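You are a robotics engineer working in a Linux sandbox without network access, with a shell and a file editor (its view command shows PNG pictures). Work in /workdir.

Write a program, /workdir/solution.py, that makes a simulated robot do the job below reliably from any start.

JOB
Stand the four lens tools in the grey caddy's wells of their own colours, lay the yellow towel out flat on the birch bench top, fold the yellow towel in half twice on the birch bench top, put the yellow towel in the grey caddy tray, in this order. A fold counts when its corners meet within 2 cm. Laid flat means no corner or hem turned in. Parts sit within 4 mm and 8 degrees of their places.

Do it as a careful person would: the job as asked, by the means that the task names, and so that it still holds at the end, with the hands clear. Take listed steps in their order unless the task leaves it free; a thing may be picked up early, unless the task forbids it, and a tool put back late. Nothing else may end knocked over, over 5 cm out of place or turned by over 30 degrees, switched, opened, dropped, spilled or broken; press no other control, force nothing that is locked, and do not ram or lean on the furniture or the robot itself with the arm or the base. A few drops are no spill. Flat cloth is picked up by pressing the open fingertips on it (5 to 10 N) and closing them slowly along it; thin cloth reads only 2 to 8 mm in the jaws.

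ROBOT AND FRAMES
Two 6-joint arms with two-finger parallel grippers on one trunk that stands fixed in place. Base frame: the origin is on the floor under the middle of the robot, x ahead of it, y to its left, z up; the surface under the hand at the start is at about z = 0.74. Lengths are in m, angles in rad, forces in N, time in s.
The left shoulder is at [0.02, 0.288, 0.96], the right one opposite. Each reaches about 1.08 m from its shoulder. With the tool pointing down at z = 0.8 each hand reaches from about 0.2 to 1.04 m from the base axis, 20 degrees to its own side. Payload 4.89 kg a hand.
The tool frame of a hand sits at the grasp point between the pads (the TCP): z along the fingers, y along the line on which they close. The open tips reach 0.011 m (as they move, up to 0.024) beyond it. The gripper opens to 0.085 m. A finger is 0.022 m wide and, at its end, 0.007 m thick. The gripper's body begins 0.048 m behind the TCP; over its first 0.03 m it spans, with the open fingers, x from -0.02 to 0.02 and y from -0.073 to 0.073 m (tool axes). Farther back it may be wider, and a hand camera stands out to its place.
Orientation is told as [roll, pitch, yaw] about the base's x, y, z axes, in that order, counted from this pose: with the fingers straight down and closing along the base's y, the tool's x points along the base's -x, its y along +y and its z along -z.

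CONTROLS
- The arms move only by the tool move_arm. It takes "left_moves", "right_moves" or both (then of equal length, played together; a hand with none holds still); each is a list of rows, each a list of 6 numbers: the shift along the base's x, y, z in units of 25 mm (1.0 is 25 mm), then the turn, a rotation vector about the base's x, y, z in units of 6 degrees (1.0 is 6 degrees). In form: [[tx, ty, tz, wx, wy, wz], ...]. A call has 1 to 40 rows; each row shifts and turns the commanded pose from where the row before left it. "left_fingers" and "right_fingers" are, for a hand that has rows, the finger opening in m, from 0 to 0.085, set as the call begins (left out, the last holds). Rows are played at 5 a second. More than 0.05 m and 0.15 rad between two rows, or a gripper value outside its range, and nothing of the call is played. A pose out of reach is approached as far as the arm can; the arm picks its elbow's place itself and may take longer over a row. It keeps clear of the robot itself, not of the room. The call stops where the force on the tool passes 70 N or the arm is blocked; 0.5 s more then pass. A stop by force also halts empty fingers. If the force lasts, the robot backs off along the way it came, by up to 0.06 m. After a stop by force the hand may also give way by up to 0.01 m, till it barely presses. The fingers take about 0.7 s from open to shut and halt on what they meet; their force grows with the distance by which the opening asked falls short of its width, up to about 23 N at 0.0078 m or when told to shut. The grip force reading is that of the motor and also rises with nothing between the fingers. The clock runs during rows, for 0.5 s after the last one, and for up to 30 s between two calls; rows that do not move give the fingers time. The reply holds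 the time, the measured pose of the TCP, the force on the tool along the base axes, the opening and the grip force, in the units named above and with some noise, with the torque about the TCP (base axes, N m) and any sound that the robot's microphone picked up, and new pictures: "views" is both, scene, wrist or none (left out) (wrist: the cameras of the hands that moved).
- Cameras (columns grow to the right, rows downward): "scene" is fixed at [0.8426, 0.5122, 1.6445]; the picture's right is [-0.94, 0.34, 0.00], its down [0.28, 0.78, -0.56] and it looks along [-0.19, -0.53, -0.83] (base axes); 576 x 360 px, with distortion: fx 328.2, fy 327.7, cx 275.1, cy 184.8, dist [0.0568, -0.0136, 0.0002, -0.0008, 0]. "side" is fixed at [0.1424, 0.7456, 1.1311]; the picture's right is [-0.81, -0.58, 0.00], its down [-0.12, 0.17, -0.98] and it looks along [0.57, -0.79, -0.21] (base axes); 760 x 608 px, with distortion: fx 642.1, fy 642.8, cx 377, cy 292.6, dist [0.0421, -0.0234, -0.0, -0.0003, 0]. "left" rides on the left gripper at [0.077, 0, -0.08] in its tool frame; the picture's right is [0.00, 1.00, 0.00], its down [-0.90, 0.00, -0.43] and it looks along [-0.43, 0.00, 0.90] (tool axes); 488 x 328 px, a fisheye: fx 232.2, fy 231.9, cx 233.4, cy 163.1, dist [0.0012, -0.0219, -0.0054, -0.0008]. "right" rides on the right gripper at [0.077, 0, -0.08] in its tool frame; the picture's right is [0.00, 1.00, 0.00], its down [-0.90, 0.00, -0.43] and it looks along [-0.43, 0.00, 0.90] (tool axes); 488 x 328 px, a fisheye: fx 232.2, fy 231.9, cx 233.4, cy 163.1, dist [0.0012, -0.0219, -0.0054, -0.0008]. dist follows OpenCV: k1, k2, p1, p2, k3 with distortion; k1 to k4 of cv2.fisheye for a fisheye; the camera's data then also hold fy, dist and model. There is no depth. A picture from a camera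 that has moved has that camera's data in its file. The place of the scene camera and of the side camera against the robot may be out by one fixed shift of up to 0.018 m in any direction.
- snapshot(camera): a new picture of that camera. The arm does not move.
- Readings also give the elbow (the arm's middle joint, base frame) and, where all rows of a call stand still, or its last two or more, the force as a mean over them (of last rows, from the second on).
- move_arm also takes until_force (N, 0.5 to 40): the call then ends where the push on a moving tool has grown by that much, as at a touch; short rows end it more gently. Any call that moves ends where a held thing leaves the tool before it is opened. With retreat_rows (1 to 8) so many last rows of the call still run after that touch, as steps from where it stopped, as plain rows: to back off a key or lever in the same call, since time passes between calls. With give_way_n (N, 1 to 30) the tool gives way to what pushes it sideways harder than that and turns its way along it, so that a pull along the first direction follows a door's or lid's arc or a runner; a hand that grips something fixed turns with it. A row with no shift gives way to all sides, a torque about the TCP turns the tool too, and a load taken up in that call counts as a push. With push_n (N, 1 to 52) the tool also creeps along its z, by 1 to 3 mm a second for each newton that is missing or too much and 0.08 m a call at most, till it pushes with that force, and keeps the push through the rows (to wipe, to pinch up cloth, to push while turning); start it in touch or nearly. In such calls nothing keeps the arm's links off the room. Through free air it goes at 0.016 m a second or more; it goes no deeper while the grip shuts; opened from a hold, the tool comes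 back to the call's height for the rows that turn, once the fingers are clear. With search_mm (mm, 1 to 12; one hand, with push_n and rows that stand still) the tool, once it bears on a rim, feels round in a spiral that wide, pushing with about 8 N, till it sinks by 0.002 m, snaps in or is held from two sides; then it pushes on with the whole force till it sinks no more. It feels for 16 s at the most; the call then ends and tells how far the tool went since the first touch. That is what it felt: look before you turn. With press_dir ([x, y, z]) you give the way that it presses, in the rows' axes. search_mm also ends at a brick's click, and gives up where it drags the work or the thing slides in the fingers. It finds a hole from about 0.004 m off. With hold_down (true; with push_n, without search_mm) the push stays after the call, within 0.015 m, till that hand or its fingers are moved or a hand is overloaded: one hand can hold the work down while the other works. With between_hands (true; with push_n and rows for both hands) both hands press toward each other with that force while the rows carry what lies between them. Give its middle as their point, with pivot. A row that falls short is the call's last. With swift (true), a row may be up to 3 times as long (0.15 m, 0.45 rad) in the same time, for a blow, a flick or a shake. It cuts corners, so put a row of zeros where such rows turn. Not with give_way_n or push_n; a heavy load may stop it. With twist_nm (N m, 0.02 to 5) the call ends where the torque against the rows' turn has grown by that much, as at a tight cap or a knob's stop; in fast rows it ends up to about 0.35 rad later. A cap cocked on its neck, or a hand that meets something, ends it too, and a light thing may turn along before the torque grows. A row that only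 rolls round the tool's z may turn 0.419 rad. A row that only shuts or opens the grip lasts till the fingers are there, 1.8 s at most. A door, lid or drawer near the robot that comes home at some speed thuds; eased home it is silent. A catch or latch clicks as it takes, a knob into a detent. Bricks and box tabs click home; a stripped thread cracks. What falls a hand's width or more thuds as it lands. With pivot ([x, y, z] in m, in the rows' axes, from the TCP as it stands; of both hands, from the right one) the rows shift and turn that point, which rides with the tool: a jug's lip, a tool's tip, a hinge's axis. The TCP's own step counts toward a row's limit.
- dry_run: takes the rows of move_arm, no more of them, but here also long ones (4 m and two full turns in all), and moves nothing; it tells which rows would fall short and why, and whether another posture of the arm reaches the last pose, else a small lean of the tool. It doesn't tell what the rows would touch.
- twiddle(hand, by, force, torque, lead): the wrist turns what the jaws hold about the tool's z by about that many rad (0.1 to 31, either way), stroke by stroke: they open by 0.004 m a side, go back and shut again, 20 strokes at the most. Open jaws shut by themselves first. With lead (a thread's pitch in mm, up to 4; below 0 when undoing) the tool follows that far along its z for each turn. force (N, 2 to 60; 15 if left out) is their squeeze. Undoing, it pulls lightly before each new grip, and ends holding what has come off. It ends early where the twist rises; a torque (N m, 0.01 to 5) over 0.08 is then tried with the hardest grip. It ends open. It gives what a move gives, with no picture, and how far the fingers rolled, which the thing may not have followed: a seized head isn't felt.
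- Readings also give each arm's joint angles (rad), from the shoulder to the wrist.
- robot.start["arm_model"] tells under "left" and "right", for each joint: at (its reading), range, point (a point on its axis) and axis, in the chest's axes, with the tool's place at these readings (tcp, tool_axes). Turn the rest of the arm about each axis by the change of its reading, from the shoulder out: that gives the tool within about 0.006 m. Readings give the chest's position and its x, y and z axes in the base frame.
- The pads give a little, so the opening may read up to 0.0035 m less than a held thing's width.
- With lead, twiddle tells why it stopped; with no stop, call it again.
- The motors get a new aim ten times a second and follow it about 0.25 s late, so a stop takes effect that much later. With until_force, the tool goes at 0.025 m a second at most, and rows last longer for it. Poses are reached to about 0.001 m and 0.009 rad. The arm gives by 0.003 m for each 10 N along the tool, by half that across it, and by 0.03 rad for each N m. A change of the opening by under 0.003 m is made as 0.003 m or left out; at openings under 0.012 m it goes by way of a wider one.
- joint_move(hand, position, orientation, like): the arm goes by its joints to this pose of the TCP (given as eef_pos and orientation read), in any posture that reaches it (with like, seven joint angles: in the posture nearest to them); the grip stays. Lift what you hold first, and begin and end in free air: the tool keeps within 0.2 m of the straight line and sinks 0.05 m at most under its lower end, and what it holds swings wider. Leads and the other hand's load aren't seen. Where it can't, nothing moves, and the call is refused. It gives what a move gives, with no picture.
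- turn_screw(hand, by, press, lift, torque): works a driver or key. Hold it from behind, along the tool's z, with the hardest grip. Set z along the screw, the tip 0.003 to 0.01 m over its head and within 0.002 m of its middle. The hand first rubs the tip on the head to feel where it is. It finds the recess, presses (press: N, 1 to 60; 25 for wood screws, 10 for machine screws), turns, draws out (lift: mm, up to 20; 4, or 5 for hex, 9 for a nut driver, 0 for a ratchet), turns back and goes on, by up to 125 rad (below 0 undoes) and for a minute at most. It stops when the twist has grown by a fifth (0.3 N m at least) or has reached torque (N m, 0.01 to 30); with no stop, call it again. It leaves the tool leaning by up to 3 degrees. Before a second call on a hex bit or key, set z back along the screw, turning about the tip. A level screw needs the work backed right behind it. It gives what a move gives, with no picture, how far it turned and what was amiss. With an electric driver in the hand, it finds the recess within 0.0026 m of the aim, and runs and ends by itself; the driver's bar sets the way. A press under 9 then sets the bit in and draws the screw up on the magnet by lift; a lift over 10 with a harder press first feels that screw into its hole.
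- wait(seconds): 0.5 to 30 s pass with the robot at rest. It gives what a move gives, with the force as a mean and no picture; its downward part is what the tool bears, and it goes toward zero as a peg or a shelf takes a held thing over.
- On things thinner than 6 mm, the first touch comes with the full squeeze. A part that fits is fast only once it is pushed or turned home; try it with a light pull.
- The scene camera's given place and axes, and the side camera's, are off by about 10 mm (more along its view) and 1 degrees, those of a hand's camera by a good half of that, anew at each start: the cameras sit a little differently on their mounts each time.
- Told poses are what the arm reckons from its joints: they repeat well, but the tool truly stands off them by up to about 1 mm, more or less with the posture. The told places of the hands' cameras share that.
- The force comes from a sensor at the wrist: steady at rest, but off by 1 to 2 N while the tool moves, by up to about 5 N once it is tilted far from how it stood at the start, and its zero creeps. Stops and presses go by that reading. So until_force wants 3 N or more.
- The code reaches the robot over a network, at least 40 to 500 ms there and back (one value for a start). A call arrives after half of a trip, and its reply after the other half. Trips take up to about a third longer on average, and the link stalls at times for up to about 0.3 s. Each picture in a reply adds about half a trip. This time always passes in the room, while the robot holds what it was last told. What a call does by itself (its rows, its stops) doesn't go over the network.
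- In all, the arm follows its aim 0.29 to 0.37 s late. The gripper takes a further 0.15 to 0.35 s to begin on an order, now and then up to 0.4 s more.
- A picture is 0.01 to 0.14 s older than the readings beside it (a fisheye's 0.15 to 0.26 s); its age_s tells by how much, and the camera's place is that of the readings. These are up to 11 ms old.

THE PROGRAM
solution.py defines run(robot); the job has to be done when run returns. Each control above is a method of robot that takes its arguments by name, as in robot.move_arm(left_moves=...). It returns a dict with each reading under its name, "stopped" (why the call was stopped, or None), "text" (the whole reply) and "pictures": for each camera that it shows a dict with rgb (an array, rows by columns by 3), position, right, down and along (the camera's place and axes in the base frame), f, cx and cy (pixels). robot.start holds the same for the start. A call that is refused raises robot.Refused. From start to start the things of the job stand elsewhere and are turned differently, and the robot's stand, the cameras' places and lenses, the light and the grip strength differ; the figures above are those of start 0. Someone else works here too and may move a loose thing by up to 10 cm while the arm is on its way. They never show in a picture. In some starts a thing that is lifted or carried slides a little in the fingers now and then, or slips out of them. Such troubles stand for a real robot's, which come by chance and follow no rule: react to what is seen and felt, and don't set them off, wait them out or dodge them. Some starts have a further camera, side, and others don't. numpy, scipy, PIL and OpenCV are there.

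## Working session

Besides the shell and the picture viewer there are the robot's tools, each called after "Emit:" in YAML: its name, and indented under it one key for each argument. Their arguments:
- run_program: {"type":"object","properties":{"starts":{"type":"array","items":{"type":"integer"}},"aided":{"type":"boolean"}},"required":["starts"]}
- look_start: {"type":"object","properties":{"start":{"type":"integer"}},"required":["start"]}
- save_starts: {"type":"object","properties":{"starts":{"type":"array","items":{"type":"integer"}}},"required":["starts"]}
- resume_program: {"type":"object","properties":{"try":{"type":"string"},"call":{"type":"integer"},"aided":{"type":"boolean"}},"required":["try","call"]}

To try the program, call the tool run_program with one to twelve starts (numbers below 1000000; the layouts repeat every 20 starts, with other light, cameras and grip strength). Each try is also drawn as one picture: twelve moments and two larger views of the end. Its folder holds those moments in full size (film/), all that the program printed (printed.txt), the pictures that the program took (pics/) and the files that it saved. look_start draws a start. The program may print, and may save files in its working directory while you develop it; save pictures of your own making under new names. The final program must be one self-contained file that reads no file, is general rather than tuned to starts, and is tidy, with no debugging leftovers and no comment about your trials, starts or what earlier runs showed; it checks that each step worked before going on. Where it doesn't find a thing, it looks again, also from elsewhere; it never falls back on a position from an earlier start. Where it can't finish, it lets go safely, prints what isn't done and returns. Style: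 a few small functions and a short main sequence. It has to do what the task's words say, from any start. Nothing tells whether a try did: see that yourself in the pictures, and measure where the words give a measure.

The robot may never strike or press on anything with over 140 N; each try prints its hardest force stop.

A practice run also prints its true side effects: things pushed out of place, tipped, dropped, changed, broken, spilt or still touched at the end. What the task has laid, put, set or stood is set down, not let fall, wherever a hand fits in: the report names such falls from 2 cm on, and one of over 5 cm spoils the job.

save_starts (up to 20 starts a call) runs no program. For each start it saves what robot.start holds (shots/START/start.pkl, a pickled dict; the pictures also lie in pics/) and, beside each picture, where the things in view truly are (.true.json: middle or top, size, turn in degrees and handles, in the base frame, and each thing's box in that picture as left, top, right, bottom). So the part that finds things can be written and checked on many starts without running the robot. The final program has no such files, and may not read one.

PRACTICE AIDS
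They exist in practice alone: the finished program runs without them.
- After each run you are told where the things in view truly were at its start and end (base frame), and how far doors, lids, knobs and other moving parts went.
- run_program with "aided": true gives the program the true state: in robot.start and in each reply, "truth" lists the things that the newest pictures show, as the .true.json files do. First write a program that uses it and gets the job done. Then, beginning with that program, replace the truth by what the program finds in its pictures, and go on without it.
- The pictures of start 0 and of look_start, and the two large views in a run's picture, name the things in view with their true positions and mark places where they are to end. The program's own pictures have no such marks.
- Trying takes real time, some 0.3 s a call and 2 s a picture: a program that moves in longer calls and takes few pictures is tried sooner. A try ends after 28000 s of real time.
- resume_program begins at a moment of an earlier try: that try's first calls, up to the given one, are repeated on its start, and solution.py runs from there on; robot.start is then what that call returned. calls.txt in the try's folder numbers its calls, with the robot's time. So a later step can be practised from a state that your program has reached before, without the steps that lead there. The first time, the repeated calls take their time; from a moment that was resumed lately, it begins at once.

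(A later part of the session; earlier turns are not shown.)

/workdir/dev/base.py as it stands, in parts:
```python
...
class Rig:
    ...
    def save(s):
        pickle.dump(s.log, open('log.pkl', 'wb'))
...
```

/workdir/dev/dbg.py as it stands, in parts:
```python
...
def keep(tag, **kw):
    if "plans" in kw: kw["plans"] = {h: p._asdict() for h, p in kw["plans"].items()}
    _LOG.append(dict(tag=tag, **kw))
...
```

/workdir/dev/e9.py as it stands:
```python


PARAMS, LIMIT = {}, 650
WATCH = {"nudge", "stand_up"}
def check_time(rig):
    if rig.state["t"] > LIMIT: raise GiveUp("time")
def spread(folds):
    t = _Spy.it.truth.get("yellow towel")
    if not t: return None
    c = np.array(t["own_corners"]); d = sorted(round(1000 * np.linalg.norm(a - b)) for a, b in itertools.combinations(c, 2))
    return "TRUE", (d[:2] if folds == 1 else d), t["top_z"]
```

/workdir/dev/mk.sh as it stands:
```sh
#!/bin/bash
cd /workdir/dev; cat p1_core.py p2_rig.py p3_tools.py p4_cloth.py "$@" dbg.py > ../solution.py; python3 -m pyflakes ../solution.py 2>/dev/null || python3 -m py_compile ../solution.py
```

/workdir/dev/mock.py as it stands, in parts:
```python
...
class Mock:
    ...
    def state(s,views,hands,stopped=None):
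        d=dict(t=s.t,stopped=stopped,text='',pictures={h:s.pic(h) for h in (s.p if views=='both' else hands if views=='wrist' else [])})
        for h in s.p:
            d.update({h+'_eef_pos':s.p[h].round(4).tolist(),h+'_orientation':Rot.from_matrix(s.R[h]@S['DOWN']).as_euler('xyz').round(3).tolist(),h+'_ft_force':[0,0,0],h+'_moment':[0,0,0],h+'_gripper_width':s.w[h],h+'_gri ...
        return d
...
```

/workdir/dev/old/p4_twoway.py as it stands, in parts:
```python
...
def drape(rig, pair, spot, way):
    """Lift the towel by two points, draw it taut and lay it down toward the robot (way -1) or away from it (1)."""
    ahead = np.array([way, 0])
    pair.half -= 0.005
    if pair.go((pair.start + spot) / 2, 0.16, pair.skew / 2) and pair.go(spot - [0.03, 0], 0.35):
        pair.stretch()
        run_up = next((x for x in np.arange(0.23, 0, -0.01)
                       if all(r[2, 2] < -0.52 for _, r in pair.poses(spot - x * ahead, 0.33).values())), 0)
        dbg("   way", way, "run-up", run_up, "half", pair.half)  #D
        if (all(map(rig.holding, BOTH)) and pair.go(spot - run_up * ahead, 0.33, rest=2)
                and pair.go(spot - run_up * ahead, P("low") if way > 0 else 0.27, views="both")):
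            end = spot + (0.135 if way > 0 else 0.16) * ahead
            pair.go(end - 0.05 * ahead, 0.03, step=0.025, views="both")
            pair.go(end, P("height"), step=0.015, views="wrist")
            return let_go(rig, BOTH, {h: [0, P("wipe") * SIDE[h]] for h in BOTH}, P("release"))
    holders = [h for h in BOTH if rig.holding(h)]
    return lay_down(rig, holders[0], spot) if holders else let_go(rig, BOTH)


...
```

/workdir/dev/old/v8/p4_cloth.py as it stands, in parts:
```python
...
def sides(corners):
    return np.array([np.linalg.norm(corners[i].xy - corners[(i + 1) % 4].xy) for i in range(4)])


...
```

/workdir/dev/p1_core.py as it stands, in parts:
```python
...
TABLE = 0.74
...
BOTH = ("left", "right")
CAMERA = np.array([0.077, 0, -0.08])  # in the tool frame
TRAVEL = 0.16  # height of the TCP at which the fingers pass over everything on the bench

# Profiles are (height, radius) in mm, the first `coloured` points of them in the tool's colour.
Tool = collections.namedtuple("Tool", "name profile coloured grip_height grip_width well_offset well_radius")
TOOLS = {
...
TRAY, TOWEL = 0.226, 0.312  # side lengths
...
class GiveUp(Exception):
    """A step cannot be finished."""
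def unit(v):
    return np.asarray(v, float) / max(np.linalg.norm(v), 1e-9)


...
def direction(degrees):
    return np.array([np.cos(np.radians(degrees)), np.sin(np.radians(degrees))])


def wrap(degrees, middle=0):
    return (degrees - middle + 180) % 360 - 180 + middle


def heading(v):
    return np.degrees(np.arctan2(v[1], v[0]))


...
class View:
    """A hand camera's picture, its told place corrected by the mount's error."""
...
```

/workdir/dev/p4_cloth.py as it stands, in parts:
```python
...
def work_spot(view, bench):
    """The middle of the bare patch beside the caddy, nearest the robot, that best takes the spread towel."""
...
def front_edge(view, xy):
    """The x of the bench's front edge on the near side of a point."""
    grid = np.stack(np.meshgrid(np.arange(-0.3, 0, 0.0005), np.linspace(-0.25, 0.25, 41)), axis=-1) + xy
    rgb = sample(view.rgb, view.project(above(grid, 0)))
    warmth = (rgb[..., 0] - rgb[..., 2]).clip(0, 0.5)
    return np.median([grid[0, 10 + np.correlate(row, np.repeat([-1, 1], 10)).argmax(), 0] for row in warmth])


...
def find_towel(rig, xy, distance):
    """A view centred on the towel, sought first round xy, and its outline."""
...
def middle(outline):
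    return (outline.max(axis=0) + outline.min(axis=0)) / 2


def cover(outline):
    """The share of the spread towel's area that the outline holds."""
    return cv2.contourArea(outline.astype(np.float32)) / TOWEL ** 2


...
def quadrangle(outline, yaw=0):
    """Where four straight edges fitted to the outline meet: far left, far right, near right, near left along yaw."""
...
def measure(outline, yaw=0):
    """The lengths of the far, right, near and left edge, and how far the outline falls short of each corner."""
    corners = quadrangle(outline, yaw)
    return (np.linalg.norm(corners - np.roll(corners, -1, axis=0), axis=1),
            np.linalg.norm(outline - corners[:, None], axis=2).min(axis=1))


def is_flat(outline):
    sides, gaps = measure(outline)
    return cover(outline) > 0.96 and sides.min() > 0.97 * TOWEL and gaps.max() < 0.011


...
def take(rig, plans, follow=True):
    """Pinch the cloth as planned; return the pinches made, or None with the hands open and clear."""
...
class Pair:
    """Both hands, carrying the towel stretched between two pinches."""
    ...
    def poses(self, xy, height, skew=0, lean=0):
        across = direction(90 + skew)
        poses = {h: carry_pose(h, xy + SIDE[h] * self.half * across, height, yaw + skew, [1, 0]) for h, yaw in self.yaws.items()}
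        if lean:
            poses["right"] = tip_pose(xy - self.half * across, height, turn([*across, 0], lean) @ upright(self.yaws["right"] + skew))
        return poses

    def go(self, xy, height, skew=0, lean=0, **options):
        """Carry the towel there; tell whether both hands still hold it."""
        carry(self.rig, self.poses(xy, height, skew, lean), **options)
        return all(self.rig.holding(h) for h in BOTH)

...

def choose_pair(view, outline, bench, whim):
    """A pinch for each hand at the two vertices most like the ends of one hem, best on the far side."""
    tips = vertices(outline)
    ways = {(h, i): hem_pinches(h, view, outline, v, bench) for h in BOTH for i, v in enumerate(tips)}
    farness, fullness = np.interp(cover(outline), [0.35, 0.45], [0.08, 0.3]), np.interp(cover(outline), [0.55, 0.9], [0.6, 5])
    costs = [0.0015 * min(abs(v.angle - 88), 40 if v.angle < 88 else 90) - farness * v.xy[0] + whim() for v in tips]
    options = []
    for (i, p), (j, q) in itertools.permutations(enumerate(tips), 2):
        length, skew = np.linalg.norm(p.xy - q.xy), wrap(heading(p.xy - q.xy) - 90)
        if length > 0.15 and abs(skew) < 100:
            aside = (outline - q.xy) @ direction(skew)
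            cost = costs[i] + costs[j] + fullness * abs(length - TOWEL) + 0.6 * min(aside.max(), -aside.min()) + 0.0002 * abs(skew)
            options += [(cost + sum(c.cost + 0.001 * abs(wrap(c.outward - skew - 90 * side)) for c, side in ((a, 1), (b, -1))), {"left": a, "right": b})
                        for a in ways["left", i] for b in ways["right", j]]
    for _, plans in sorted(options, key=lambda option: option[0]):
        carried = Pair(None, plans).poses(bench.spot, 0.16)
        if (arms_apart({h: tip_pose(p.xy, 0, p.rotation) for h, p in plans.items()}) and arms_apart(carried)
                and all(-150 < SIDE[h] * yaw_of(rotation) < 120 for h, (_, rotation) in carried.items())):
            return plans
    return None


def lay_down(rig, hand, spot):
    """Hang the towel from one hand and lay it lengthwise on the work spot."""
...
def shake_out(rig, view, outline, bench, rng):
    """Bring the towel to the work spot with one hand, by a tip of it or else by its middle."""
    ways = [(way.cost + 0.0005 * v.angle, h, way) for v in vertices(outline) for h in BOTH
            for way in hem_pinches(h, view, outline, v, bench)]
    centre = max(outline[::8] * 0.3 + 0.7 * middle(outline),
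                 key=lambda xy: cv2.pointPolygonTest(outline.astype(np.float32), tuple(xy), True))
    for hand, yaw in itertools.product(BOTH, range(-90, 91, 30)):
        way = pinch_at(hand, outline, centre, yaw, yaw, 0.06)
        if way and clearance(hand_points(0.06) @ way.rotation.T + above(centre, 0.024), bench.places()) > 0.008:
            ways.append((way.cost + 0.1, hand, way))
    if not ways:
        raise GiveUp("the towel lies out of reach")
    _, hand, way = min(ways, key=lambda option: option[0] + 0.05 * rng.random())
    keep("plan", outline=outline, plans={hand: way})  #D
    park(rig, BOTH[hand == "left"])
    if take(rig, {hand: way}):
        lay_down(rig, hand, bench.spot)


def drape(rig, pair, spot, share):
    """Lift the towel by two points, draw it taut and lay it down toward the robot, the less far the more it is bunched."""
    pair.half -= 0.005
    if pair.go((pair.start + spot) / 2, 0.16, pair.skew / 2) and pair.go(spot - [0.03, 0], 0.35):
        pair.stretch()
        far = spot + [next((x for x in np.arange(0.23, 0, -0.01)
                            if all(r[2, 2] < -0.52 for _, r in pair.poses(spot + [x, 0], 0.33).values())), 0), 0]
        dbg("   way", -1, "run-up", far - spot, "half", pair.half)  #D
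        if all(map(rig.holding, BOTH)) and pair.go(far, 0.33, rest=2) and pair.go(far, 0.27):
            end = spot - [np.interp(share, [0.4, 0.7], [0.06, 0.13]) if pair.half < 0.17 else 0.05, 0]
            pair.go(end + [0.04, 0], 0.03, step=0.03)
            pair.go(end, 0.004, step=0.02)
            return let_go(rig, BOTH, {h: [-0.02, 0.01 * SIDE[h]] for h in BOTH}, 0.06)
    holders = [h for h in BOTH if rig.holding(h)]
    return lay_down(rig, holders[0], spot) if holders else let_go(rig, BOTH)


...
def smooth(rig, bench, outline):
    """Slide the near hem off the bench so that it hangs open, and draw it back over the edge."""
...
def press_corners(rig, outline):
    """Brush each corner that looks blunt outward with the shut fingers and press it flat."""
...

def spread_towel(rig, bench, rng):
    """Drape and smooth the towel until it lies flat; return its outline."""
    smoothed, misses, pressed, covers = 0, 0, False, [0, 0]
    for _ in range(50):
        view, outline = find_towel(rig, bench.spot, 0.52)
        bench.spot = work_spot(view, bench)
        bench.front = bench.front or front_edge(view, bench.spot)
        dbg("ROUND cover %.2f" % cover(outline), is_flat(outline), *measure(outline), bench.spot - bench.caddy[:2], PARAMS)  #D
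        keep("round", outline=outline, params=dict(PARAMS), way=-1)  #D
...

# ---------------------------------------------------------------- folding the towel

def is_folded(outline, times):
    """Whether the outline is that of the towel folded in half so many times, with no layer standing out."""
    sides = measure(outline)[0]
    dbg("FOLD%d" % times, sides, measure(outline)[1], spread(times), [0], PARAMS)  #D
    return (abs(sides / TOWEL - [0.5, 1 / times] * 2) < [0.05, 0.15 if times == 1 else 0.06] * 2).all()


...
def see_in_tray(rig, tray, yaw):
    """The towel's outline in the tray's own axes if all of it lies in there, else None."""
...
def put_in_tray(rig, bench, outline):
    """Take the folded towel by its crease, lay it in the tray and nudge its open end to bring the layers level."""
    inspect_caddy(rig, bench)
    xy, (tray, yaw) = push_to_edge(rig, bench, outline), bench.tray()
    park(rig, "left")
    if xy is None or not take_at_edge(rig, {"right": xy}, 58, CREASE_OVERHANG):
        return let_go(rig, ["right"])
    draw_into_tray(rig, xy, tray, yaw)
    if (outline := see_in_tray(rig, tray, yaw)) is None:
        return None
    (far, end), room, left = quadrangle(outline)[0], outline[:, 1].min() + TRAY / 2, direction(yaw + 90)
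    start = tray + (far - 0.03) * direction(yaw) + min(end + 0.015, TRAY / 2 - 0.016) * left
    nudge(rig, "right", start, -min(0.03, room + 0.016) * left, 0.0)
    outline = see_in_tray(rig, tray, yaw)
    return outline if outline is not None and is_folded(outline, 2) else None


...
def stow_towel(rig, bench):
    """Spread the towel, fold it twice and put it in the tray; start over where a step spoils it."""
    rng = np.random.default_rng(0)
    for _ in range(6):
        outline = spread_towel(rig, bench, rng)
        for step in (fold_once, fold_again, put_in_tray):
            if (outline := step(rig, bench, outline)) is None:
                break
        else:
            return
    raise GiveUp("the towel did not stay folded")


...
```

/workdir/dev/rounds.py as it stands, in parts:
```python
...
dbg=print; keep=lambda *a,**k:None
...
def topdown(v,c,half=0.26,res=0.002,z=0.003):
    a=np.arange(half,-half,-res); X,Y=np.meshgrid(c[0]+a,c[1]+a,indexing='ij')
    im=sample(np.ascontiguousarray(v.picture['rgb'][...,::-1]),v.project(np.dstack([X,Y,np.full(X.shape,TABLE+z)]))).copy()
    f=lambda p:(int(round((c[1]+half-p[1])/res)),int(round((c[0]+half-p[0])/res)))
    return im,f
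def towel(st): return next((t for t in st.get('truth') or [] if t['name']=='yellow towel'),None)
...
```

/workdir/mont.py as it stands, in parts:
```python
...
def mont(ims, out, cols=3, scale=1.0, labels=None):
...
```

View /tmp/a.png

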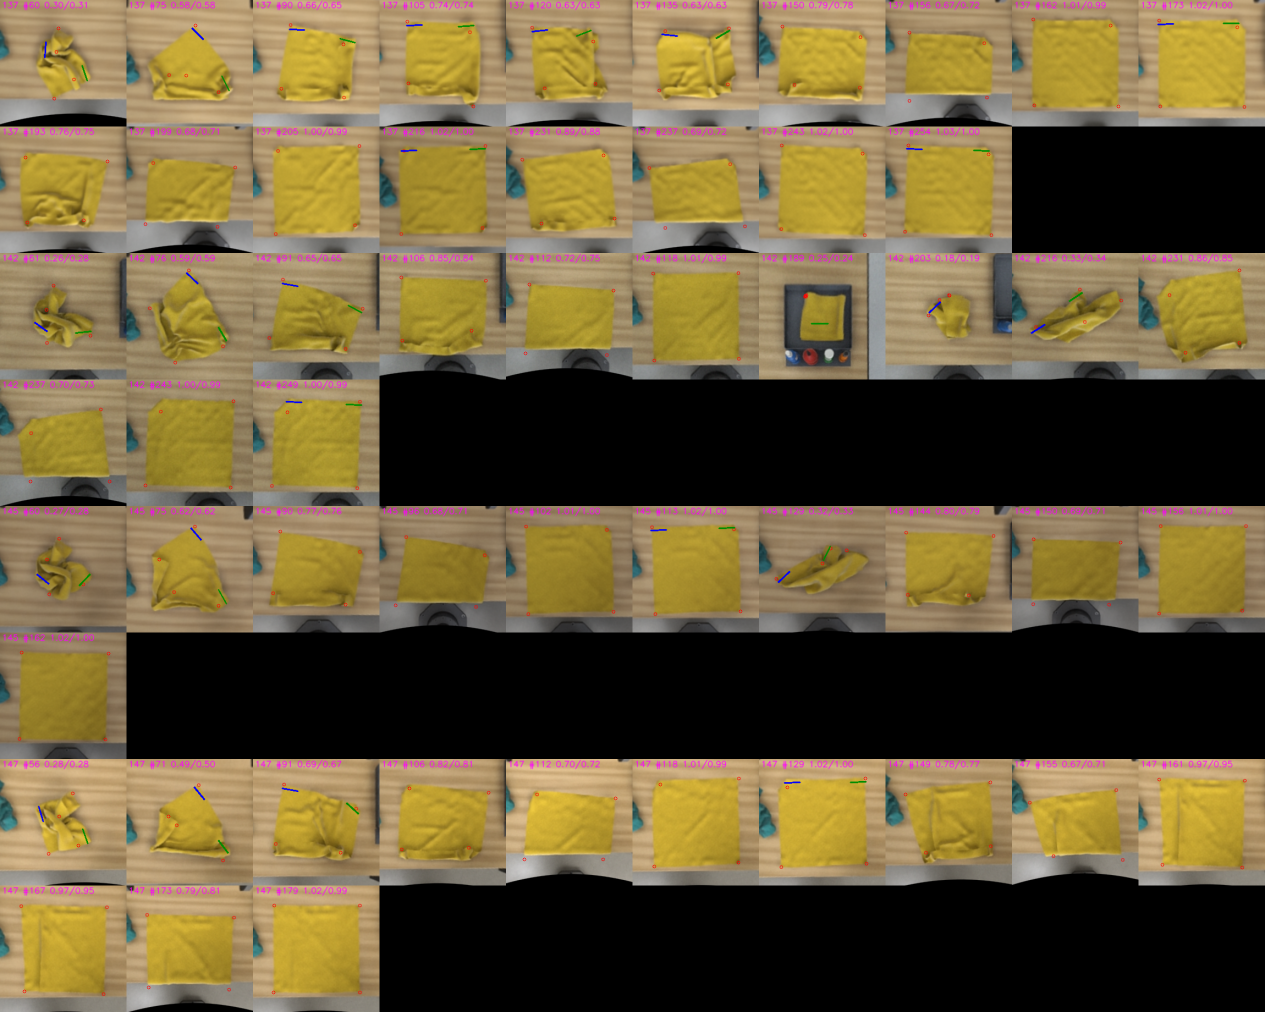

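```bash
cd /workdir/dev; cat > ears.py <<'EOF'
exec(open('rounds.py').read().split("def panels")[0])
ims=[];lab=[]
for r in sys.argv[1].split(','):
  for run in sorted(glob.glob('../runs/%s_start*'%r)):
    try: L=pickle.load(open(run+'/log.pkl','rb'))
    except Exception: continue
    m=[e for e in L if e['tag']=='mounts'][0]; prev=None
    for e in L:
        if e['tag']=='pic' and 'left' in e['st']['pictures']: last=e
        if e['tag']=='round' and cover(e['outline'])>0.95:
            o=e['outline']; q=quadrangle(o); g=measure(o)[1]; t=towel(last['st']); c=np.array(t['own_corners'])
            v=View(last['st']['pictures']['left'],m['mounts']['left'])
            for k in range(4):
                j=np.linalg.norm(c[:,:2]-q[k],axis=1).argmin(); d=np.linalg.norm(c[j,:2]-q[k])
                if g[k]>float(sys.argv[2]) or d>0.016:
                    im,f=topdown(v,q[k]+0.015*unit(middle(o)-q[k]),0.04,0.0006); cv2.circle(im,f(c[j]),3,(0,0,255),1); cv2.circle(im,f(q[k]),2,(255,0,0),1)
                    ims.append(im); lab.append('%s#%d c%d g%d d%d z%d'%(run.split('start')[-1],last['n'],k,1000*g[k],1000*d,1000*(c[j,2]-TABLE)))
print(len(ims)); print('\n'.join(lab))
mont(ims,'/tmp/a.png',8,1.2,lab)
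EOF
python3 ears.py 050 0.0085 | paste - - - -
```

```text
19	137#162 c1 g21 d36 z1	137#162 c3 g9 d12 z12	137#173 c1 g23 d40 z1
137#205 c0 g13 d23 z1	137#205 c2 g24 d31 z17	137#216 c0 g12 d23 z1	137#216 c2 g17 d25 z15
137#243 c1 g17 d25 z1	137#243 c3 g10 d15 z12	137#254 c1 g19 d30 z1	138#277 c0 g20 d39 z3
138#288 c0 g18 d38 z2	142#243 c0 g34 d66 z1	142#249 c0 g35 d67 z1	145#102 c1 g16 d25 z1
145#113 c1 g15 d24 z1	145#156 c2 g11 d12 z10	147#118 c0 g19 d35 z1	147#129 c0 g23 d45 z1
```

View /tmp/a.png

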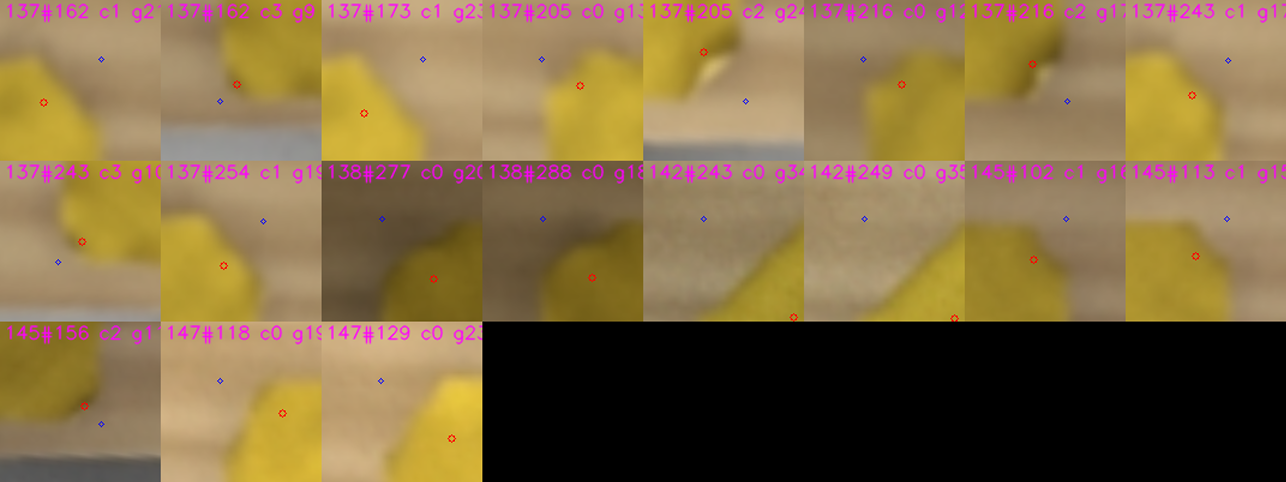

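```bash
cd /workdir/dev; python3 rounds.py 050 138,149 0.78 8
```

```text
(no output)
```

View /tmp/a.png

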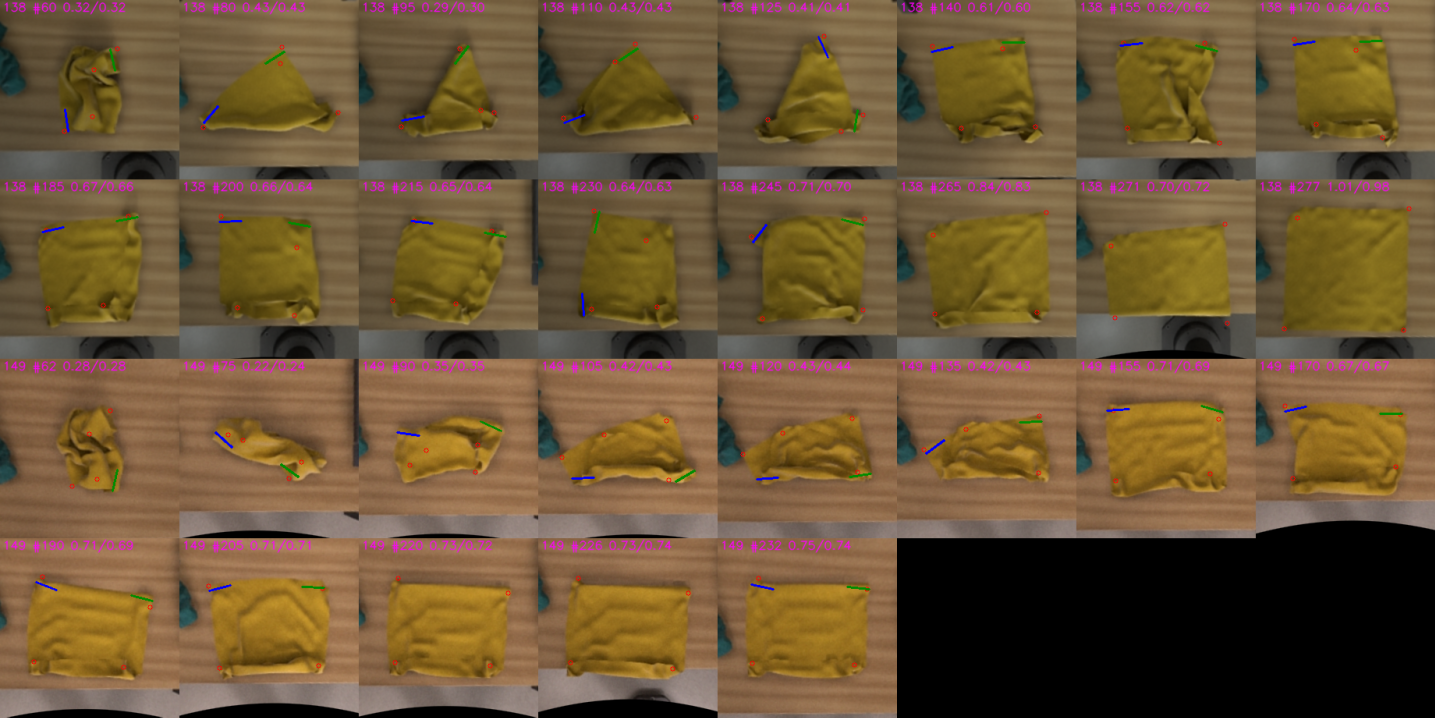

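```bash
cd /workdir/dev; for s in 149 147 137 138 131; do echo $s; grep "run-up" ../runs/050_start$s/dbg.txt | awk '{print $4,$7}' | tr -d '[],' | paste -sd';' ; done; grep -A14 "^#19[0-9] \|^#20[0-5] " ../runs/050_start149/dbg.txt | grep "^#\|towel" | sed -n '1,22p' | cut -c1-250; cat dr.py
```

```text
149
0.14 0.0821;0.17 0.1257;0.16 0.1216;0.15 0.1093;0.15 0.1111;0.16 0.1181;0.16 0.1125;0.16 0.1126;0.16 0.1106;0.16 0.1176
147
0.23 0.1255;0.23 0.0991;0.23 0.1116;0.23 0.1023
137
0.21 0.1221;0.2 0.0976;0.19 0.0946;0.19 0.0878;0.18 0.0786;0.2 0.0995;0.2 0.1021;0.21 0.1188;0.21 0.1182
138
0.23 0.1611;0.23 0.1183;0.23 0.1396;0.23 0.1027;0.23 0.0991;0.23 0.0864;0.23 0.0874;0.23 0.0848;0.23 0.0887;0.23 0.086;0.23 0.0946;0.23 0.1204;0.23 0.1126
131
0.23 0.1287;0.23 0.0964;0.23 0.1154;0.23 0.0875
#190 t=531.2 r=1803 10 L [0.7702, 0.17, 1.1675] [1, 0, 0] F[-0.8, 0.1, -0.4] w0.0852/0 R [0.6538, -0.2499, 1.0205] [0, 0, 0] F[0.1, 0.8, -0.3] w0.0848/0 {'views': 'wrist', 'left_fingers': 0.085, 'right_fingers': 0.085}
      towel [[0.681, 0.296, 0.764], [0.9, 0.274, 0.741], [0.822, -0.002, 0.748], [0.668, 0.066, 0.742]] 0.764 0.69
#191 t=535.5 r=1809 13 L [0.8752, 0.2667, 0.8142] [-2, 0, -21] F[-0.5, -0.1, -0.2] w0.0560/0 R [0.8452, 0.018, 0.8144] [2, 0, -15] F[-0.2, 0.3, -0.7] w0.0560/0 {'views': 'wrist', 'left_fingers': 0.056, 'right_fingers': 0.056}
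#192 t=539.0 r=1812 5 L [0.8783, 0.2638, 0.7696] [-2, 0, -21] F[-1.0, -0.3, 0.0] w0.0560/0 R [0.8456, 0.0218, 0.7697] [2, 0, -14] F[-0.7, 0.0, -0.6] w0.0560/0 {'until_force': 12}
#193 t=541.5 r=1816 7 L [0.8785, 0.2639, 0.7609] [-2, 0, -21] F[-0.2, -0.4, 6.4] w0.0568/2 R [0.8456, 0.022, 0.761] [2, 0, -14] F[-1.5, -0.8, 7.8] w0.0568/1 {'push_n': 7, 'press_dir': [0, 0, -1]}
#194 t=545.6 r=1829 3 L [0.8768, 0.2562, 0.7664] [-3, 0, -21] F[-1.9, -16.9, 7.0] w0.0100/18 R [0.8451, 0.0279, 0.7663] [3, 0, -14] F[1.7, 14.5, 6.5] w0.0080/15 {'push_n': 7, 'press_dir': [0, 0, -1], 'left_fingers': 0.0, 'right_fingers': 0.0}
#195 t=547.1 r=1834 2 L [0.8776, 0.2602, 0.7733] [-3, 0, -21] F[-1.3, -8.3, -0.8] w0.0080/14 R [0.8451, 0.0251, 0.774] [2, 0, -14] F[1.0, 7.8, -0.9] w0.0040/7 {}
#196 t=549.1 r=1839 4 L [0.8401, 0.2739, 0.9238] [0, 0, -17] F[-1.1, -6.8, -1.2] w0.0076/13 R [0.8235, 0.0405, 0.9241] [1, -3, -11] F[0.2, 6.1, -0.9] w0.0040/6 {}
#197 t=551.3 r=1846 5 L [0.775, 0.2878, 1.1149] [0, 0, -14] F[-0.5, -6.2, -0.9] w0.0076/13 R [0.7695, 0.0539, 1.1159] [1, -12, -7] F[0.2, 5.9, -0.9] w0.0036/6 {}
#198 t=552.8 r=1850 19 L [0.775, 0.2871, 1.1144] [0, 0, -13] F[-0.4, -5.5, -0.7] w0.0076/14 R [0.7694, 0.0543, 1.1164] [1, -12, -7] F[-0.2, 5.8, -0.5] w0.0032/17 {'until_force': 3} stopped in row 3 (left hand): the force on the tool changed by as muc
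#199 t=555.6 r=1857 8 L [0.9559, 0.2853, 1.0978] [5, -20, -15] F[-1.3, -2.1, -0.5] w0.0072/12 R [0.9447, 0.0573, 1.0928] [10, -57, -13] F[0.8, 3.2, -2.7] w0.0028/22 {}
#200 t=557.3 r=1860 2 L [0.9589, 0.2839, 1.0363] [4, -15, -14] F[-0.9, -0.9, 0.1] w0.0072/12 R [0.9464, 0.0587, 1.0353] [8, -51, -11] F[0.7, 1.8, -3.3] w0.0028/22 {}
#201 t=560.8 r=1871 12 L [0.7145, 0.2839, 0.794] [0, 0, -14] F[-0.1, -0.7, -0.1] w0.0072/13 R [0.7144, 0.0585, 0.7939] [0, 1, -7] F[0.2, 0.1, -0.5] w0.0028/22 {}
#202 t=562.6 r=1877 3 L [0.6743, 0.2834, 0.7694] [0, 0, -14] F[0.9, -1.3, 2.9] w0.0072/12 R [0.6763, 0.0589, 0.7715] [0, 0, -7] F[2.0, 0.8, 5.7] w0.0028/22 {}
#203 t=565.0 r=1883 3 L [0.654, 0.2938, 0.7681] [0, 0, -14] F[-0.3, -0.8, -0.3] w0.0600/0 R [0.6547, 0.0487, 0.7685] [0, 0, -7] F[0.7, 0.3, -0.1] w0.0604/0 {'left_fingers': 0.06, 'right_fingers': 0.06}
#204 t=566.8 r=1887 3 L [0.6536, 0.2935, 0.8997] [0, 0, -14] F[-0.4, -0.3, -0.3] w0.0600/0 R [0.6546, 0.0487, 0.8993] [0, 0, -7] F[0.2, 0.1, -0.7] w0.0604/0 {}
#205 t=570.0 r=1891 10 L [0.7698, 0.1709, 1.1679] [0, 0, 0] F[-0.3, -0.5, -0.8] w0.0848/0 R [0.6549, -0.2502, 1.0204] [0, 0, 0] F[-0.1, 0.3, -0.4] w0.0852/0 {'views': 'wrist', 'left_fingers': 0.085, 'right_fingers': 0.085}
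      towel [[0.861, 0.336, 0.752], [0.651, 0.309, 0.761], [0.656, 0.054, 0.756], [0.855, 0.045, 0.741]] 0.772 0.71
#206 t=574.5 r=1896 14 L [0.8552, 0.3089, 0.814] [-2, 0, 14] F[-0.5, -0.4, -0.1] w0.0560/0 R [0.8539, 0.0684, 0.8153] [2, -8, -2] F[0.2, 0.0, -0.5] w0.0564/0 {'views': 'wrist', 'left_fingers': 0.056, 'right_fingers': 0.056}
#207 t=578.0 r=1900 5 L [0.8569, 0.3083, 0.7706] [-2, 0, 14] F[-0.8, -0.3, -0.2] w0.0560/0 R [0.8542, 0.07, 0.7714] [2, -8, -2] F[0.1, 0.8, -0.6] w0.0564/0 {'until_force': 12}
#208 t=580.5 r=1906 7 L [0.8565, 0.3086, 0.7605] [-2, 0, 14] F[-2.3, -0.3, 7.5] w0.0568/1 R [0.8544, 0.0696, 0.763] [2, -8, -2] F[-1.5, -0.8, 7.6] w0.0576/2 {'push_n': 7, 'press_dir': [0, 0, -1]}
#209 t=583.9 r=1917 3 L [0.8565, 0.3054, 0.7653] [-2, 0, 13] F[0.8, -7.5, 6.7] w0.0032/22 R [0.8543, 0.0729, 0.767] [3, -8, -2] F[0.0, 7.1, 8.1] w0.0028/22 {'push_n': 7, 'press_dir': [0, 0, -1], 'left_fingers': 0.0, 'right_fingers': 0.0}
import sys,pickle,glob,re,ast,numpy as np
exec(open('rounds.py').read().split("def panels")[0])
R=[]
for r in sys.argv[1].split(','):
  for run in sorted(glob.glob('../runs/%s_start*'%r),key=lambda r:int(r.split('start')[-1])):
    try: L=pickle.load(open(run+'/log.pkl','rb')); b=next(t for e in L if e['tag']=='pic' for t in e['st'].get('truth',[]) if 'bench' in t['name'])
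    except Exception: continue
    front=b['top'][0]-0.3425
    rounds=[e for e in L if e['tag']=='round']; k=-1; half=None; info={}
    for l in open(run+'/dbg.txt'):
        if l.startswith('ROUND'): k+=1
        m=re.search(r'run-up \[([\d.]+).*half ([\d.]+)',l)
        if m: info[k]=(float(m[1]),float(m[2]))
    for k,(ru,half) in info.items():
        if k+1<len(rounds):
            o=rounds[k+1]['outline']; oh=(front-o[:,0]); 
            R.append((cover(rounds[k]['outline']),half,ru,cover(o),oh.max(),(oh>0).sum()*0.002,np.ptp(o[:,0]),rounds[k]['params'].get('along',0.025),rounds[k]['params']['low'],int(r),int(run.split('start')[-1])))
R=np.array(R); np.save('/tmp/dr.npy',R); np.set_printoptions(suppress=True,linewidth=200,precision=3)
for lo,hi in ((0,.35),(.35,.45),(.45,.55),(.55,.7),(.7,1.1)):
    for a,b in ((0,.1),(.1,.113),(.113,.145),(.145,.17),(.17,.3)):
        s=R[(R[:,0]>=lo)&(R[:,0]<hi)&(R[:,1]>=a)&(R[:,1]<b)]
        if len(s): print('cover %.2f-%.2f half %.3f-%.3f n=%2d after %.2f good %.2f overhang mean %.3f max %.3f depth %.2f min %.2f'%(lo,hi,a,b,len(s),s[:,3].mean(),(s[:,3]>0.72).mean(),s[:,4].mean(),s[:,4].max(),s[:,6].mean(),s[:,6].min()))
for j,n in ((7,'along'),(8,'low')):
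    for v in np.unique(R[:,j]):
        s=R[(R[:,j]==v)&(R[:,9]>=46)]; print(n,v,len(s),'gain %.3f'%(s[:,3]-s[:,0]).mean(), 'from>0.6: %.2f'%s[s[:,0]>0.6,3].mean())
```

```bash
cd /workdir/dev; cat > ear2.py <<'EOF'
import re
exec(open('rounds.py').read().split("def panels")[0])
R=[]
for run in sorted(glob.glob('../runs/0[2-9]*_start*')):
    try: L=pickle.load(open(run+'/log.pkl','rb')); T=open(run+'/dbg.txt').read()
    except Exception: continue
    if 'run-up' not in T: continue
    rounds=[]; last=None
    for e in L:
        if e['tag']=='pic' and towel(e['st']): last=e
        if e['tag']=='round': rounds.append((e,np.array(towel(last['st'])['own_corners']) if last else None))
    k=-1; info={}
    for l in T.split('\n'):
        if l.startswith('ROUND'): k+=1
        m=re.search(r'run-up \[([\d.]+).*half ([\d.]+)',l)
        if m: info[k]=(float(m[1]),float(m[2]))
    for k,(ru,half) in info.items():
        if k+1<len(rounds) and rounds[k+1][1] is not None:
            e,c=rounds[k+1]; o=e['outline'].astype(np.float32); far=c[np.argsort(c[:,0])[2:]]
            ins=[cv2.pointPolygonTest(o,(float(p[0]),float(p[1])),True) for p in far]
            R.append((int(run.split('/')[-1][:3]),cover(rounds[k][0]['outline']),half,ru,rounds[k][0]['params'].get('low',0.27),cover(o),np.ptp(o[:,0]),*sorted(ins),*far[np.argsort(ins),2]-TABLE))
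R=np.array(R); np.save('/tmp/ear.npy',R); print(len(R))
s0=R[(R[:,2]>0.098)&(R[:,2]<0.14)&(R[:,5]>0.66)]
for low in np.unique(s0[:,4]):
    for a,b in ((0,0.175),(0.175,0.215),(0.215,0.3)):
        s=s0[(s0[:,4]==low)&(s0[:,3]>a)&(s0[:,3]<=b)]
        if len(s): print('low',low,'runup',a,b,'n',len(s),'cover %.2f depth %.3f'%(s[:,5].mean(),s[:,6].mean()),'clean %.2f'%(s[:,8]<0.005).mean(),'under %.2f'%((s[:,8]>=0.005)&(s[:,10]<0.003)).mean(),'runs',np.unique(s[:,0]).astype(int))
EOF
python3 ear2.py
```

```text
245
low 0.27 runup 0 0.175 n 5 cover 0.70 depth 0.252 clean 0.20 under 0.40 runs [50]
low 0.27 runup 0.175 0.215 n 7 cover 0.78 depth 0.278 clean 0.43 under 0.57 runs [30 42 46 50]
low 0.27 runup 0.215 0.3 n 52 cover 0.80 depth 0.281 clean 0.63 under 0.23 runs [30 42 46 49 50]
low 0.32 runup 0 0.175 n 2 cover 0.83 depth 0.280 clean 1.00 under 0.00 runs [42 49]
low 0.32 runup 0.175 0.215 n 5 cover 0.84 depth 0.288 clean 0.60 under 0.20 runs [42 46 49]
low 0.32 runup 0.215 0.3 n 24 cover 0.80 depth 0.280 clean 0.58 under 0.42 runs [30 42 46 49]
```

```bash
cd /workdir/dev; cat > sk.py <<'EOF'
import re
exec(open('rounds.py').read().split("def panels")[0])
R=[]
for run in sorted(glob.glob('../runs/0[3-9]*_start*')):
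    try: L=pickle.load(open(run+'/log.pkl','rb')); T=open(run+'/dbg.txt').read()
    except Exception: continue
    if 'run-up' not in T: continue
    rounds=[]; last=None
    for e in L:
        if e['tag']=='pic' and towel(e['st']): last=e
        if e['tag']=='round': rounds.append(dict(o=e['outline'],c=np.array(towel(last['st'])['own_corners']) if last else None,p=None))
        if e['tag']=='plan' and len(e['plans'])==2: rounds[-1]['p']=e['plans']
    k=-1; info={}
    for l in T.split('\n'):
        if l.startswith('ROUND'): k+=1
        m=re.search(r'run-up \[([\d.]+).*half ([\d.]+)',l)
        if m: info[k]=float(m[2])
    prev=0
    for k,half in info.items():
        if k+1<len(rounds) and rounds[k]['p']:
            r=rounds[k]; ch=r['p']['left']['xy']-r['p']['right']['xy']
            nxt=[cover(x['o']) for x in rounds[k+1:k+3]]
            R.append((int(run.split('/')[-1][:3]),cover(r['o']),prev,np.linalg.norm(ch),abs(wrap(heading(ch)-90)),half,nxt[0],max(nxt)))
            prev=cover(r['o'])
R=np.array(R); np.save('/tmp/sk.npy',R); print(len(R))
def show(n,s):
    if len(s): print('%-44s n=%3d before %.2f after %.2f  >0.76: %.2f  best of 2: %.2f'%(n,len(s),s[:,1].mean(),s[:,6].mean(),(s[:,6]>0.76).mean(),s[:,7].mean()))
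for lo,hi in ((0,.36),(.36,.5),(.5,.62),(.62,.75),(.75,.9),(.9,1.1)):
    b=R[(R[:,1]>=lo)&(R[:,1]<hi)]
    for st in (0,1):
        for a,c in ((0,30),(30,65),(65,101)):
            show('cover %.2f-%.2f stuck %d skew %d-%d'%(lo,hi,st,a,c),b[((b[:,1]<b[:,2]+0.05)==st)&(b[:,4]>=a)&(b[:,4]<c)])
b=R[(R[:,1]>=.55)&(R[:,1]<.9)&(R[:,4]<30)]
for a,c in ((0,.16),(.16,.18),(.18,.2),(.2,.22),(.22,.24),(.24,.3)): show('far pair chord %.2f-%.2f'%(a,c),b[(b[:,3]>=a)&(b[:,3]<c)])
EOF
python3 sk.py
```

```text
245
cover 0.00-0.36 stuck 0 skew 0-30            n= 26 before 0.28 after 0.51  >0.76: 0.00  best of 2: 0.67
cover 0.00-0.36 stuck 0 skew 30-65           n= 35 before 0.28 after 0.49  >0.76: 0.00  best of 2: 0.64
cover 0.00-0.36 stuck 0 skew 65-101          n=  1 before 0.23 after 0.40  >0.76: 0.00  best of 2: 0.61
cover 0.00-0.36 stuck 1 skew 0-30            n= 12 before 0.29 after 0.41  >0.76: 0.08  best of 2: 0.54
cover 0.00-0.36 stuck 1 skew 30-65           n=  6 before 0.26 after 0.49  >0.76: 0.17  best of 2: 0.56
cover 0.36-0.50 stuck 0 skew 0-30            n=  9 before 0.43 after 0.54  >0.76: 0.22  best of 2: 0.64
cover 0.36-0.50 stuck 0 skew 30-65           n= 18 before 0.43 after 0.56  >0.76: 0.11  best of 2: 0.72
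cover 0.36-0.50 stuck 0 skew 65-101          n=  2 before 0.48 after 0.74  >0.76: 0.50  best of 2: 0.90
cover 0.36-0.50 stuck 1 skew 0-30            n=  5 before 0.43 after 0.59  >0.76: 0.20  best of 2: 0.69
cover 0.36-0.50 stuck 1 skew 30-65           n=  4 before 0.44 after 0.60  >0.76: 0.25  best of 2: 0.67
cover 0.36-0.50 stuck 1 skew 65-101          n=  3 before 0.45 after 0.47  >0.76: 0.00  best of 2: 0.65
cover 0.50-0.62 stuck 0 skew 0-30            n=  9 before 0.57 after 0.78  >0.76: 0.56  best of 2: 0.88
cover 0.50-0.62 stuck 0 skew 30-65           n= 12 before 0.57 after 0.72  >0.76: 0.50  best of 2: 0.87
cover 0.50-0.62 stuck 0 skew 65-101          n=  5 before 0.57 after 0.69  >0.76: 0.00  best of 2: 0.78
cover 0.50-0.62 stuck 1 skew 0-30            n=  5 before 0.54 after 0.69  >0.76: 0.40  best of 2: 0.75
cover 0.50-0.62 stuck 1 skew 65-101          n=  1 before 0.54 after 0.45  >0.76: 0.00  best of 2: 0.45
cover 0.62-0.75 stuck 0 skew 0-30            n= 24 before 0.70 after 0.78  >0.76: 0.71  best of 2: 0.90
cover 0.62-0.75 stuck 0 skew 30-65           n=  2 before 0.64 after 0.78  >0.76: 0.50  best of 2: 0.82
cover 0.62-0.75 stuck 0 skew 65-101          n=  5 before 0.66 after 0.72  >0.76: 0.40  best of 2: 0.86
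cover 0.62-0.75 stuck 1 skew 0-30            n= 16 before 0.67 after 0.66  >0.76: 0.12  best of 2: 0.73
cover 0.62-0.75 stuck 1 skew 65-101          n=  1 before 0.64 after 0.71  >0.76: 0.00  best of 2: 0.84
cover 0.75-0.90 stuck 0 skew 0-30            n= 12 before 0.80 after 0.81  >0.76: 0.92  best of 2: 0.94
cover 0.75-0.90 stuck 0 skew 65-101          n=  3 before 0.86 after 0.89  >0.76: 1.00  best of 2: 0.96
cover 0.75-0.90 stuck 1 skew 0-30            n=  6 before 0.82 after 0.73  >0.76: 0.83  best of 2: 0.79
cover 0.90-1.10 stuck 0 skew 0-30            n= 15 before 0.98 after 0.79  >0.76: 0.87  best of 2: 0.94
cover 0.90-1.10 stuck 0 skew 65-101          n=  1 before 1.01 after 0.98  >0.76: 1.00  best of 2: 1.01
cover 0.90-1.10 stuck 1 skew 0-30            n=  6 before 0.99 after 0.84  >0.76: 1.00  best of 2: 0.93
cover 0.90-1.10 stuck 1 skew 65-101          n=  1 before 1.01 after 0.75  >0.76: 0.00  best of 2: 0.99
far pair chord 0.16-0.18                     n=  7 before 0.64 after 0.58  >0.76: 0.14  best of 2: 0.64
far pair chord 0.18-0.20                     n= 13 before 0.66 after 0.70  >0.76: 0.23  best of 2: 0.77
far pair chord 0.20-0.22                     n= 12 before 0.70 after 0.80  >0.76: 0.75  best of 2: 0.90
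far pair chord 0.22-0.24                     n=  9 before 0.70 after 0.80  >0.76: 0.67  best of 2: 0.94
far pair chord 0.24-0.30                     n= 25 before 0.76 after 0.78  >0.76: 0.80  best of 2: 0.89
```

```bash
cd /workdir/dev; python3 - <<'EOF'
s=open('p4_cloth.py').read()
def rep(a,b,n=1):
    global s
    assert s.count(a)==n,(a,s.count(a))
    s=s.replace(a,b)
rep('''def choose_pair(view, outline, bench, whim):
    """A pinch for each hand at the two vertices most like the ends of one hem, best on the far side."""''','''def choose_pair(view, outline, bench, whim, sideways):
    """A pinch for each hand at the two vertices most like the ends of one hem: the far one, or one at the side."""''')
rep('''+ 0.6 * min(aside.max(), -aside.min()) + 0.0002 * abs(skew)
''','''+ 0.6 * min(aside.max(), -aside.min())
            cost += abs(skew) * (-0.002 if sideways else 0.0002)
''')
rep('''        far = spot + [next((x for x in np.arange(0.23, 0, -0.01)
                            if all(r[2, 2] < -0.52 for _, r in pair.poses(spot + [x, 0], 0.33).values())), 0), 0]
        dbg("   way", -1, "run-up", far - spot, "half", pair.half)  #D
        if all(map(rig.holding, BOTH)) and pair.go(far, 0.33, rest=2) and pair.go(far, 0.27):
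''','''        run_up = next((x for x in np.arange(0.23, 0, -0.01)
                       if all(r[2, 2] < -0.52 for _, r in pair.poses(spot + [x, 0], 0.33).values())), 0)
        far, low = spot + [run_up, 0], np.interp(run_up, [0.17, 0.23], [0.32, 0.27])
        dbg("   way", -1, "run-up", far - spot, "half", pair.half)  #D
        if all(map(rig.holding, BOTH)) and pair.go(far, 0.33, rest=2) and pair.go(far, low):
''')
a=s.index('def spread_towel'); b=s.index('# ---------------------------------------------------------------- folding the towel')
s=s[:a]+'''def regrip(rig, view, outline, bench, shares, rng):
    """Drape the towel anew, by other corners if the shares that it covered before show no gain; tell if it was lifted."""
    share, stuck = shares[-1], shares[-1] < max(shares[-5:-2]) + 0.05
    sideways = 0.55 < share < min(shares[-2] + 0.05, 0.76) and rng.random() < 0.8
    plans = choose_pair(view, outline, bench, lambda: (0.08 if stuck else 0.015) * rng.random(), sideways)
    if plans is None:
        return shake_out(rig, view, outline, bench, rng)
    keep("plan", outline=outline, plans=plans)  #D
    if pinches := take(rig, plans):
        drape(rig, Pair(rig, pinches), bench.spot, share)
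    return bool(pinches)


def spread_towel(rig, bench, rng):
    """Drape and smooth the towel until it lies flat; return its outline."""
    smoothed, misses, pressed, shares = 0, 0, False, [0, 0]
    while rig.state["t"] < PATIENCE:
        view, outline = find_towel(rig, bench.spot, 0.52)
        bench.spot = work_spot(view, bench)
        bench.front = bench.front or front_edge(view, bench.spot)
        share, (sides, gaps) = cover(outline), measure(outline)
        dbg("ROUND cover %.2f" % share, is_flat(outline), sides, gaps, bench.spot - bench.caddy[:2], PARAMS)  #D
        keep("round", outline=outline, params=dict(PARAMS), way=-1)  #D
        placed = (abs(middle(outline) - bench.spot) < [0.12, 0.07]).all()
        nearly = placed and share > 0.72 and 0.88 < sides[0] / TOWEL < 1.1
        if placed and smoothed and not pressed and share > 0.96 and gaps.max() > 0.0065:
            keep("plan", outline=outline, plans={})  #D
            press_corners(rig, outline)
            pressed = True
        elif placed and smoothed and is_flat(outline):
            keep("plan", outline=outline, plans={})  #D
            return outline
        elif nearly and smoothed < (2 if share > 0.93 and gaps[:2].max() < 0.011 else 1):
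            keep("plan", outline=outline, plans={})  #D
            smooth(rig, bench, outline)
            smoothed, pressed = smoothed + 1, False
        elif misses == 3:
            shake_out(rig, view, outline, bench, rng)
            smoothed, misses, pressed = 0, 0, False
        elif regrip(rig, view, outline, bench, shares := shares + [share], rng):
            smoothed, misses, pressed = 0, 0, False
        else:
            misses += 1
    raise GiveUp("the towel could not be laid flat")


'''+s[b:]
rep('''    """Bring the towel to the work spot with one hand, by a tip of it or else by its middle."""''','''    """Bring the towel to the work spot with one hand, by a tip of it or else by its middle; tell if it was lifted."""''')
rep('''    if take(rig, {hand: way}):
        lay_down(rig, hand, bench.spot)
''','''    if pinches := take(rig, {hand: way}):
        lay_down(rig, hand, bench.spot)
    return bool(pinches)
''')
rep('''    if (outline := see_in_tray(rig, tray, yaw)) is None:
        return None''','''    outline = see_in_tray(rig, tray, yaw)
    if outline is None or not is_folded(outline, 2):
        return None''')
rep('''-min(0.03, room + 0.016) * left, 0.0)
    outline = see_in_tray(rig, tray, yaw)
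    return outline if outline is not None and is_folded(outline, 2) else None
''','''-min(0.022, room + 0.014) * left, 0.0)
    return see_in_tray(rig, tray, yaw)
''')
rep(''', room, left = quadrangle(outline)[0], outline[:, 1].min() + TRAY / 2, direction(yaw + 90)''',''', room, left = quadrangle(outline)[0], outline[:, 1].min() + TRAY / 2, direction(yaw + 90)''')
rep('''    rng = np.random.default_rng(0)
    for _ in range(6):
        outline = spread_towel(rig, bench, rng)
        for step in (fold_once, fold_again, put_in_tray):
            if (outline := step(rig, bench, outline)) is None:
                break
        else:
            return
    raise GiveUp("the towel did not stay folded")
''','''    rng, outline = np.random.default_rng(0), None
    while outline is None:
        outline = spread_towel(rig, bench, rng)
        for step in (fold_once, fold_again, put_in_tray):
            outline = None if outline is None else step(rig, bench, outline)
''')
open('p4_cloth.py','w').write(s)
s=open('p1_core.py').read()
rep('''on the bench

''','''on the bench
PATIENCE = 3000  # the robot's time after which the towel is given up

''')
open('p1_core.py','w').write(s)
EOF
sed -i 's/^PARAMS, LIMIT = {}, 650/PARAMS, PATIENCE = {}, 850/; /def check_time/,+1d' e9.py; cat e9.py | head -8; ./mk.sh e9.py; python3 mock.py 0.852 0.2 1 2>&1 | tail -3; grep -c . /tmp/mock/dbg.txt; grep "ROUND\|FOLD\|GIVEUP\|Error" /tmp/mock/dbg.txt | cut -c1-100 | head -20; sed -n 15,24p ../runs/030_start56/calls.txt | cut -c1-200; python3 -c "
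import re
for s in (131,133,135,140,142,143,145,147,150):
    pass"
```

```text
PARAMS, PATIENCE = {}, 850
WATCH = {"nudge", "stand_up"}
def spread(folds):
    t = _Spy.it.truth.get("yellow towel")
    if not t: return None
    c = np.array(t["own_corners"]); d = sorted(round(1000 * np.linalg.norm(a - b)) for a, b in itertools.combinations(c, 2))
done
246
ROUND cover 0.19 False [0.1423, 0.1409, 0.1444, 0.1089] [0.0008, 0.0008, 0.0011, 0.0024] [0.0612, 0.
ROUND cover 0.47 False [0.0841, 0.2406, 0.4189, 0.2529] [0.001, 0.0019, 0.0029, 0.0023] [0.0612, 0.3
ROUND cover 0.89 False [0.3101, 0.2798, 0.3103, 0.2797] [0.001, 0.0006, 0.001, 0.0015] [0.0612, 0.36
ROUND cover 0.89 False [0.3097, 0.2798, 0.3104, 0.2798] [0.0003, 0.001, 0.001, 0.0019] [0.0612, 0.36
ROUND cover 0.99 True [0.3103, 0.3097, 0.3098, 0.3094] [0.0013, 0.0018, 0.001, 0.0004] [0.0612, 0.36
ROUND cover 0.98 True [0.3103, 0.3094, 0.3099, 0.3089] [0.0016, 0.0012, 0.0008, 0.002] [0.0612, 0.36
FOLD1 [0.1546, 0.3083, 0.1559, 0.3105] [0.0023, 0.0001, 0.0021, 0.0013] None [0] {}
FOLD2 [0.154, 0.1548, 0.1564, 0.1535] [0.0003, 0.0006, 0.0016, 0.0006] None [0] {}
FOLD2 [0.1564, 0.1572, 0.1575, 0.1572] [0.0008, 0.0004, 0.0016, 0.0007] None [0] {}
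15 47.2 s move_arm
16 49.0 s move_arm
17 50.7 s move_arm
18 52.5 s move_arm
19 54.4 s move_arm
20 55.6 s move_arm
21 57.5 s move_arm
22 60.0 s move_arm
23 62.5 s move_arm
24 65.2 s move_arm
```

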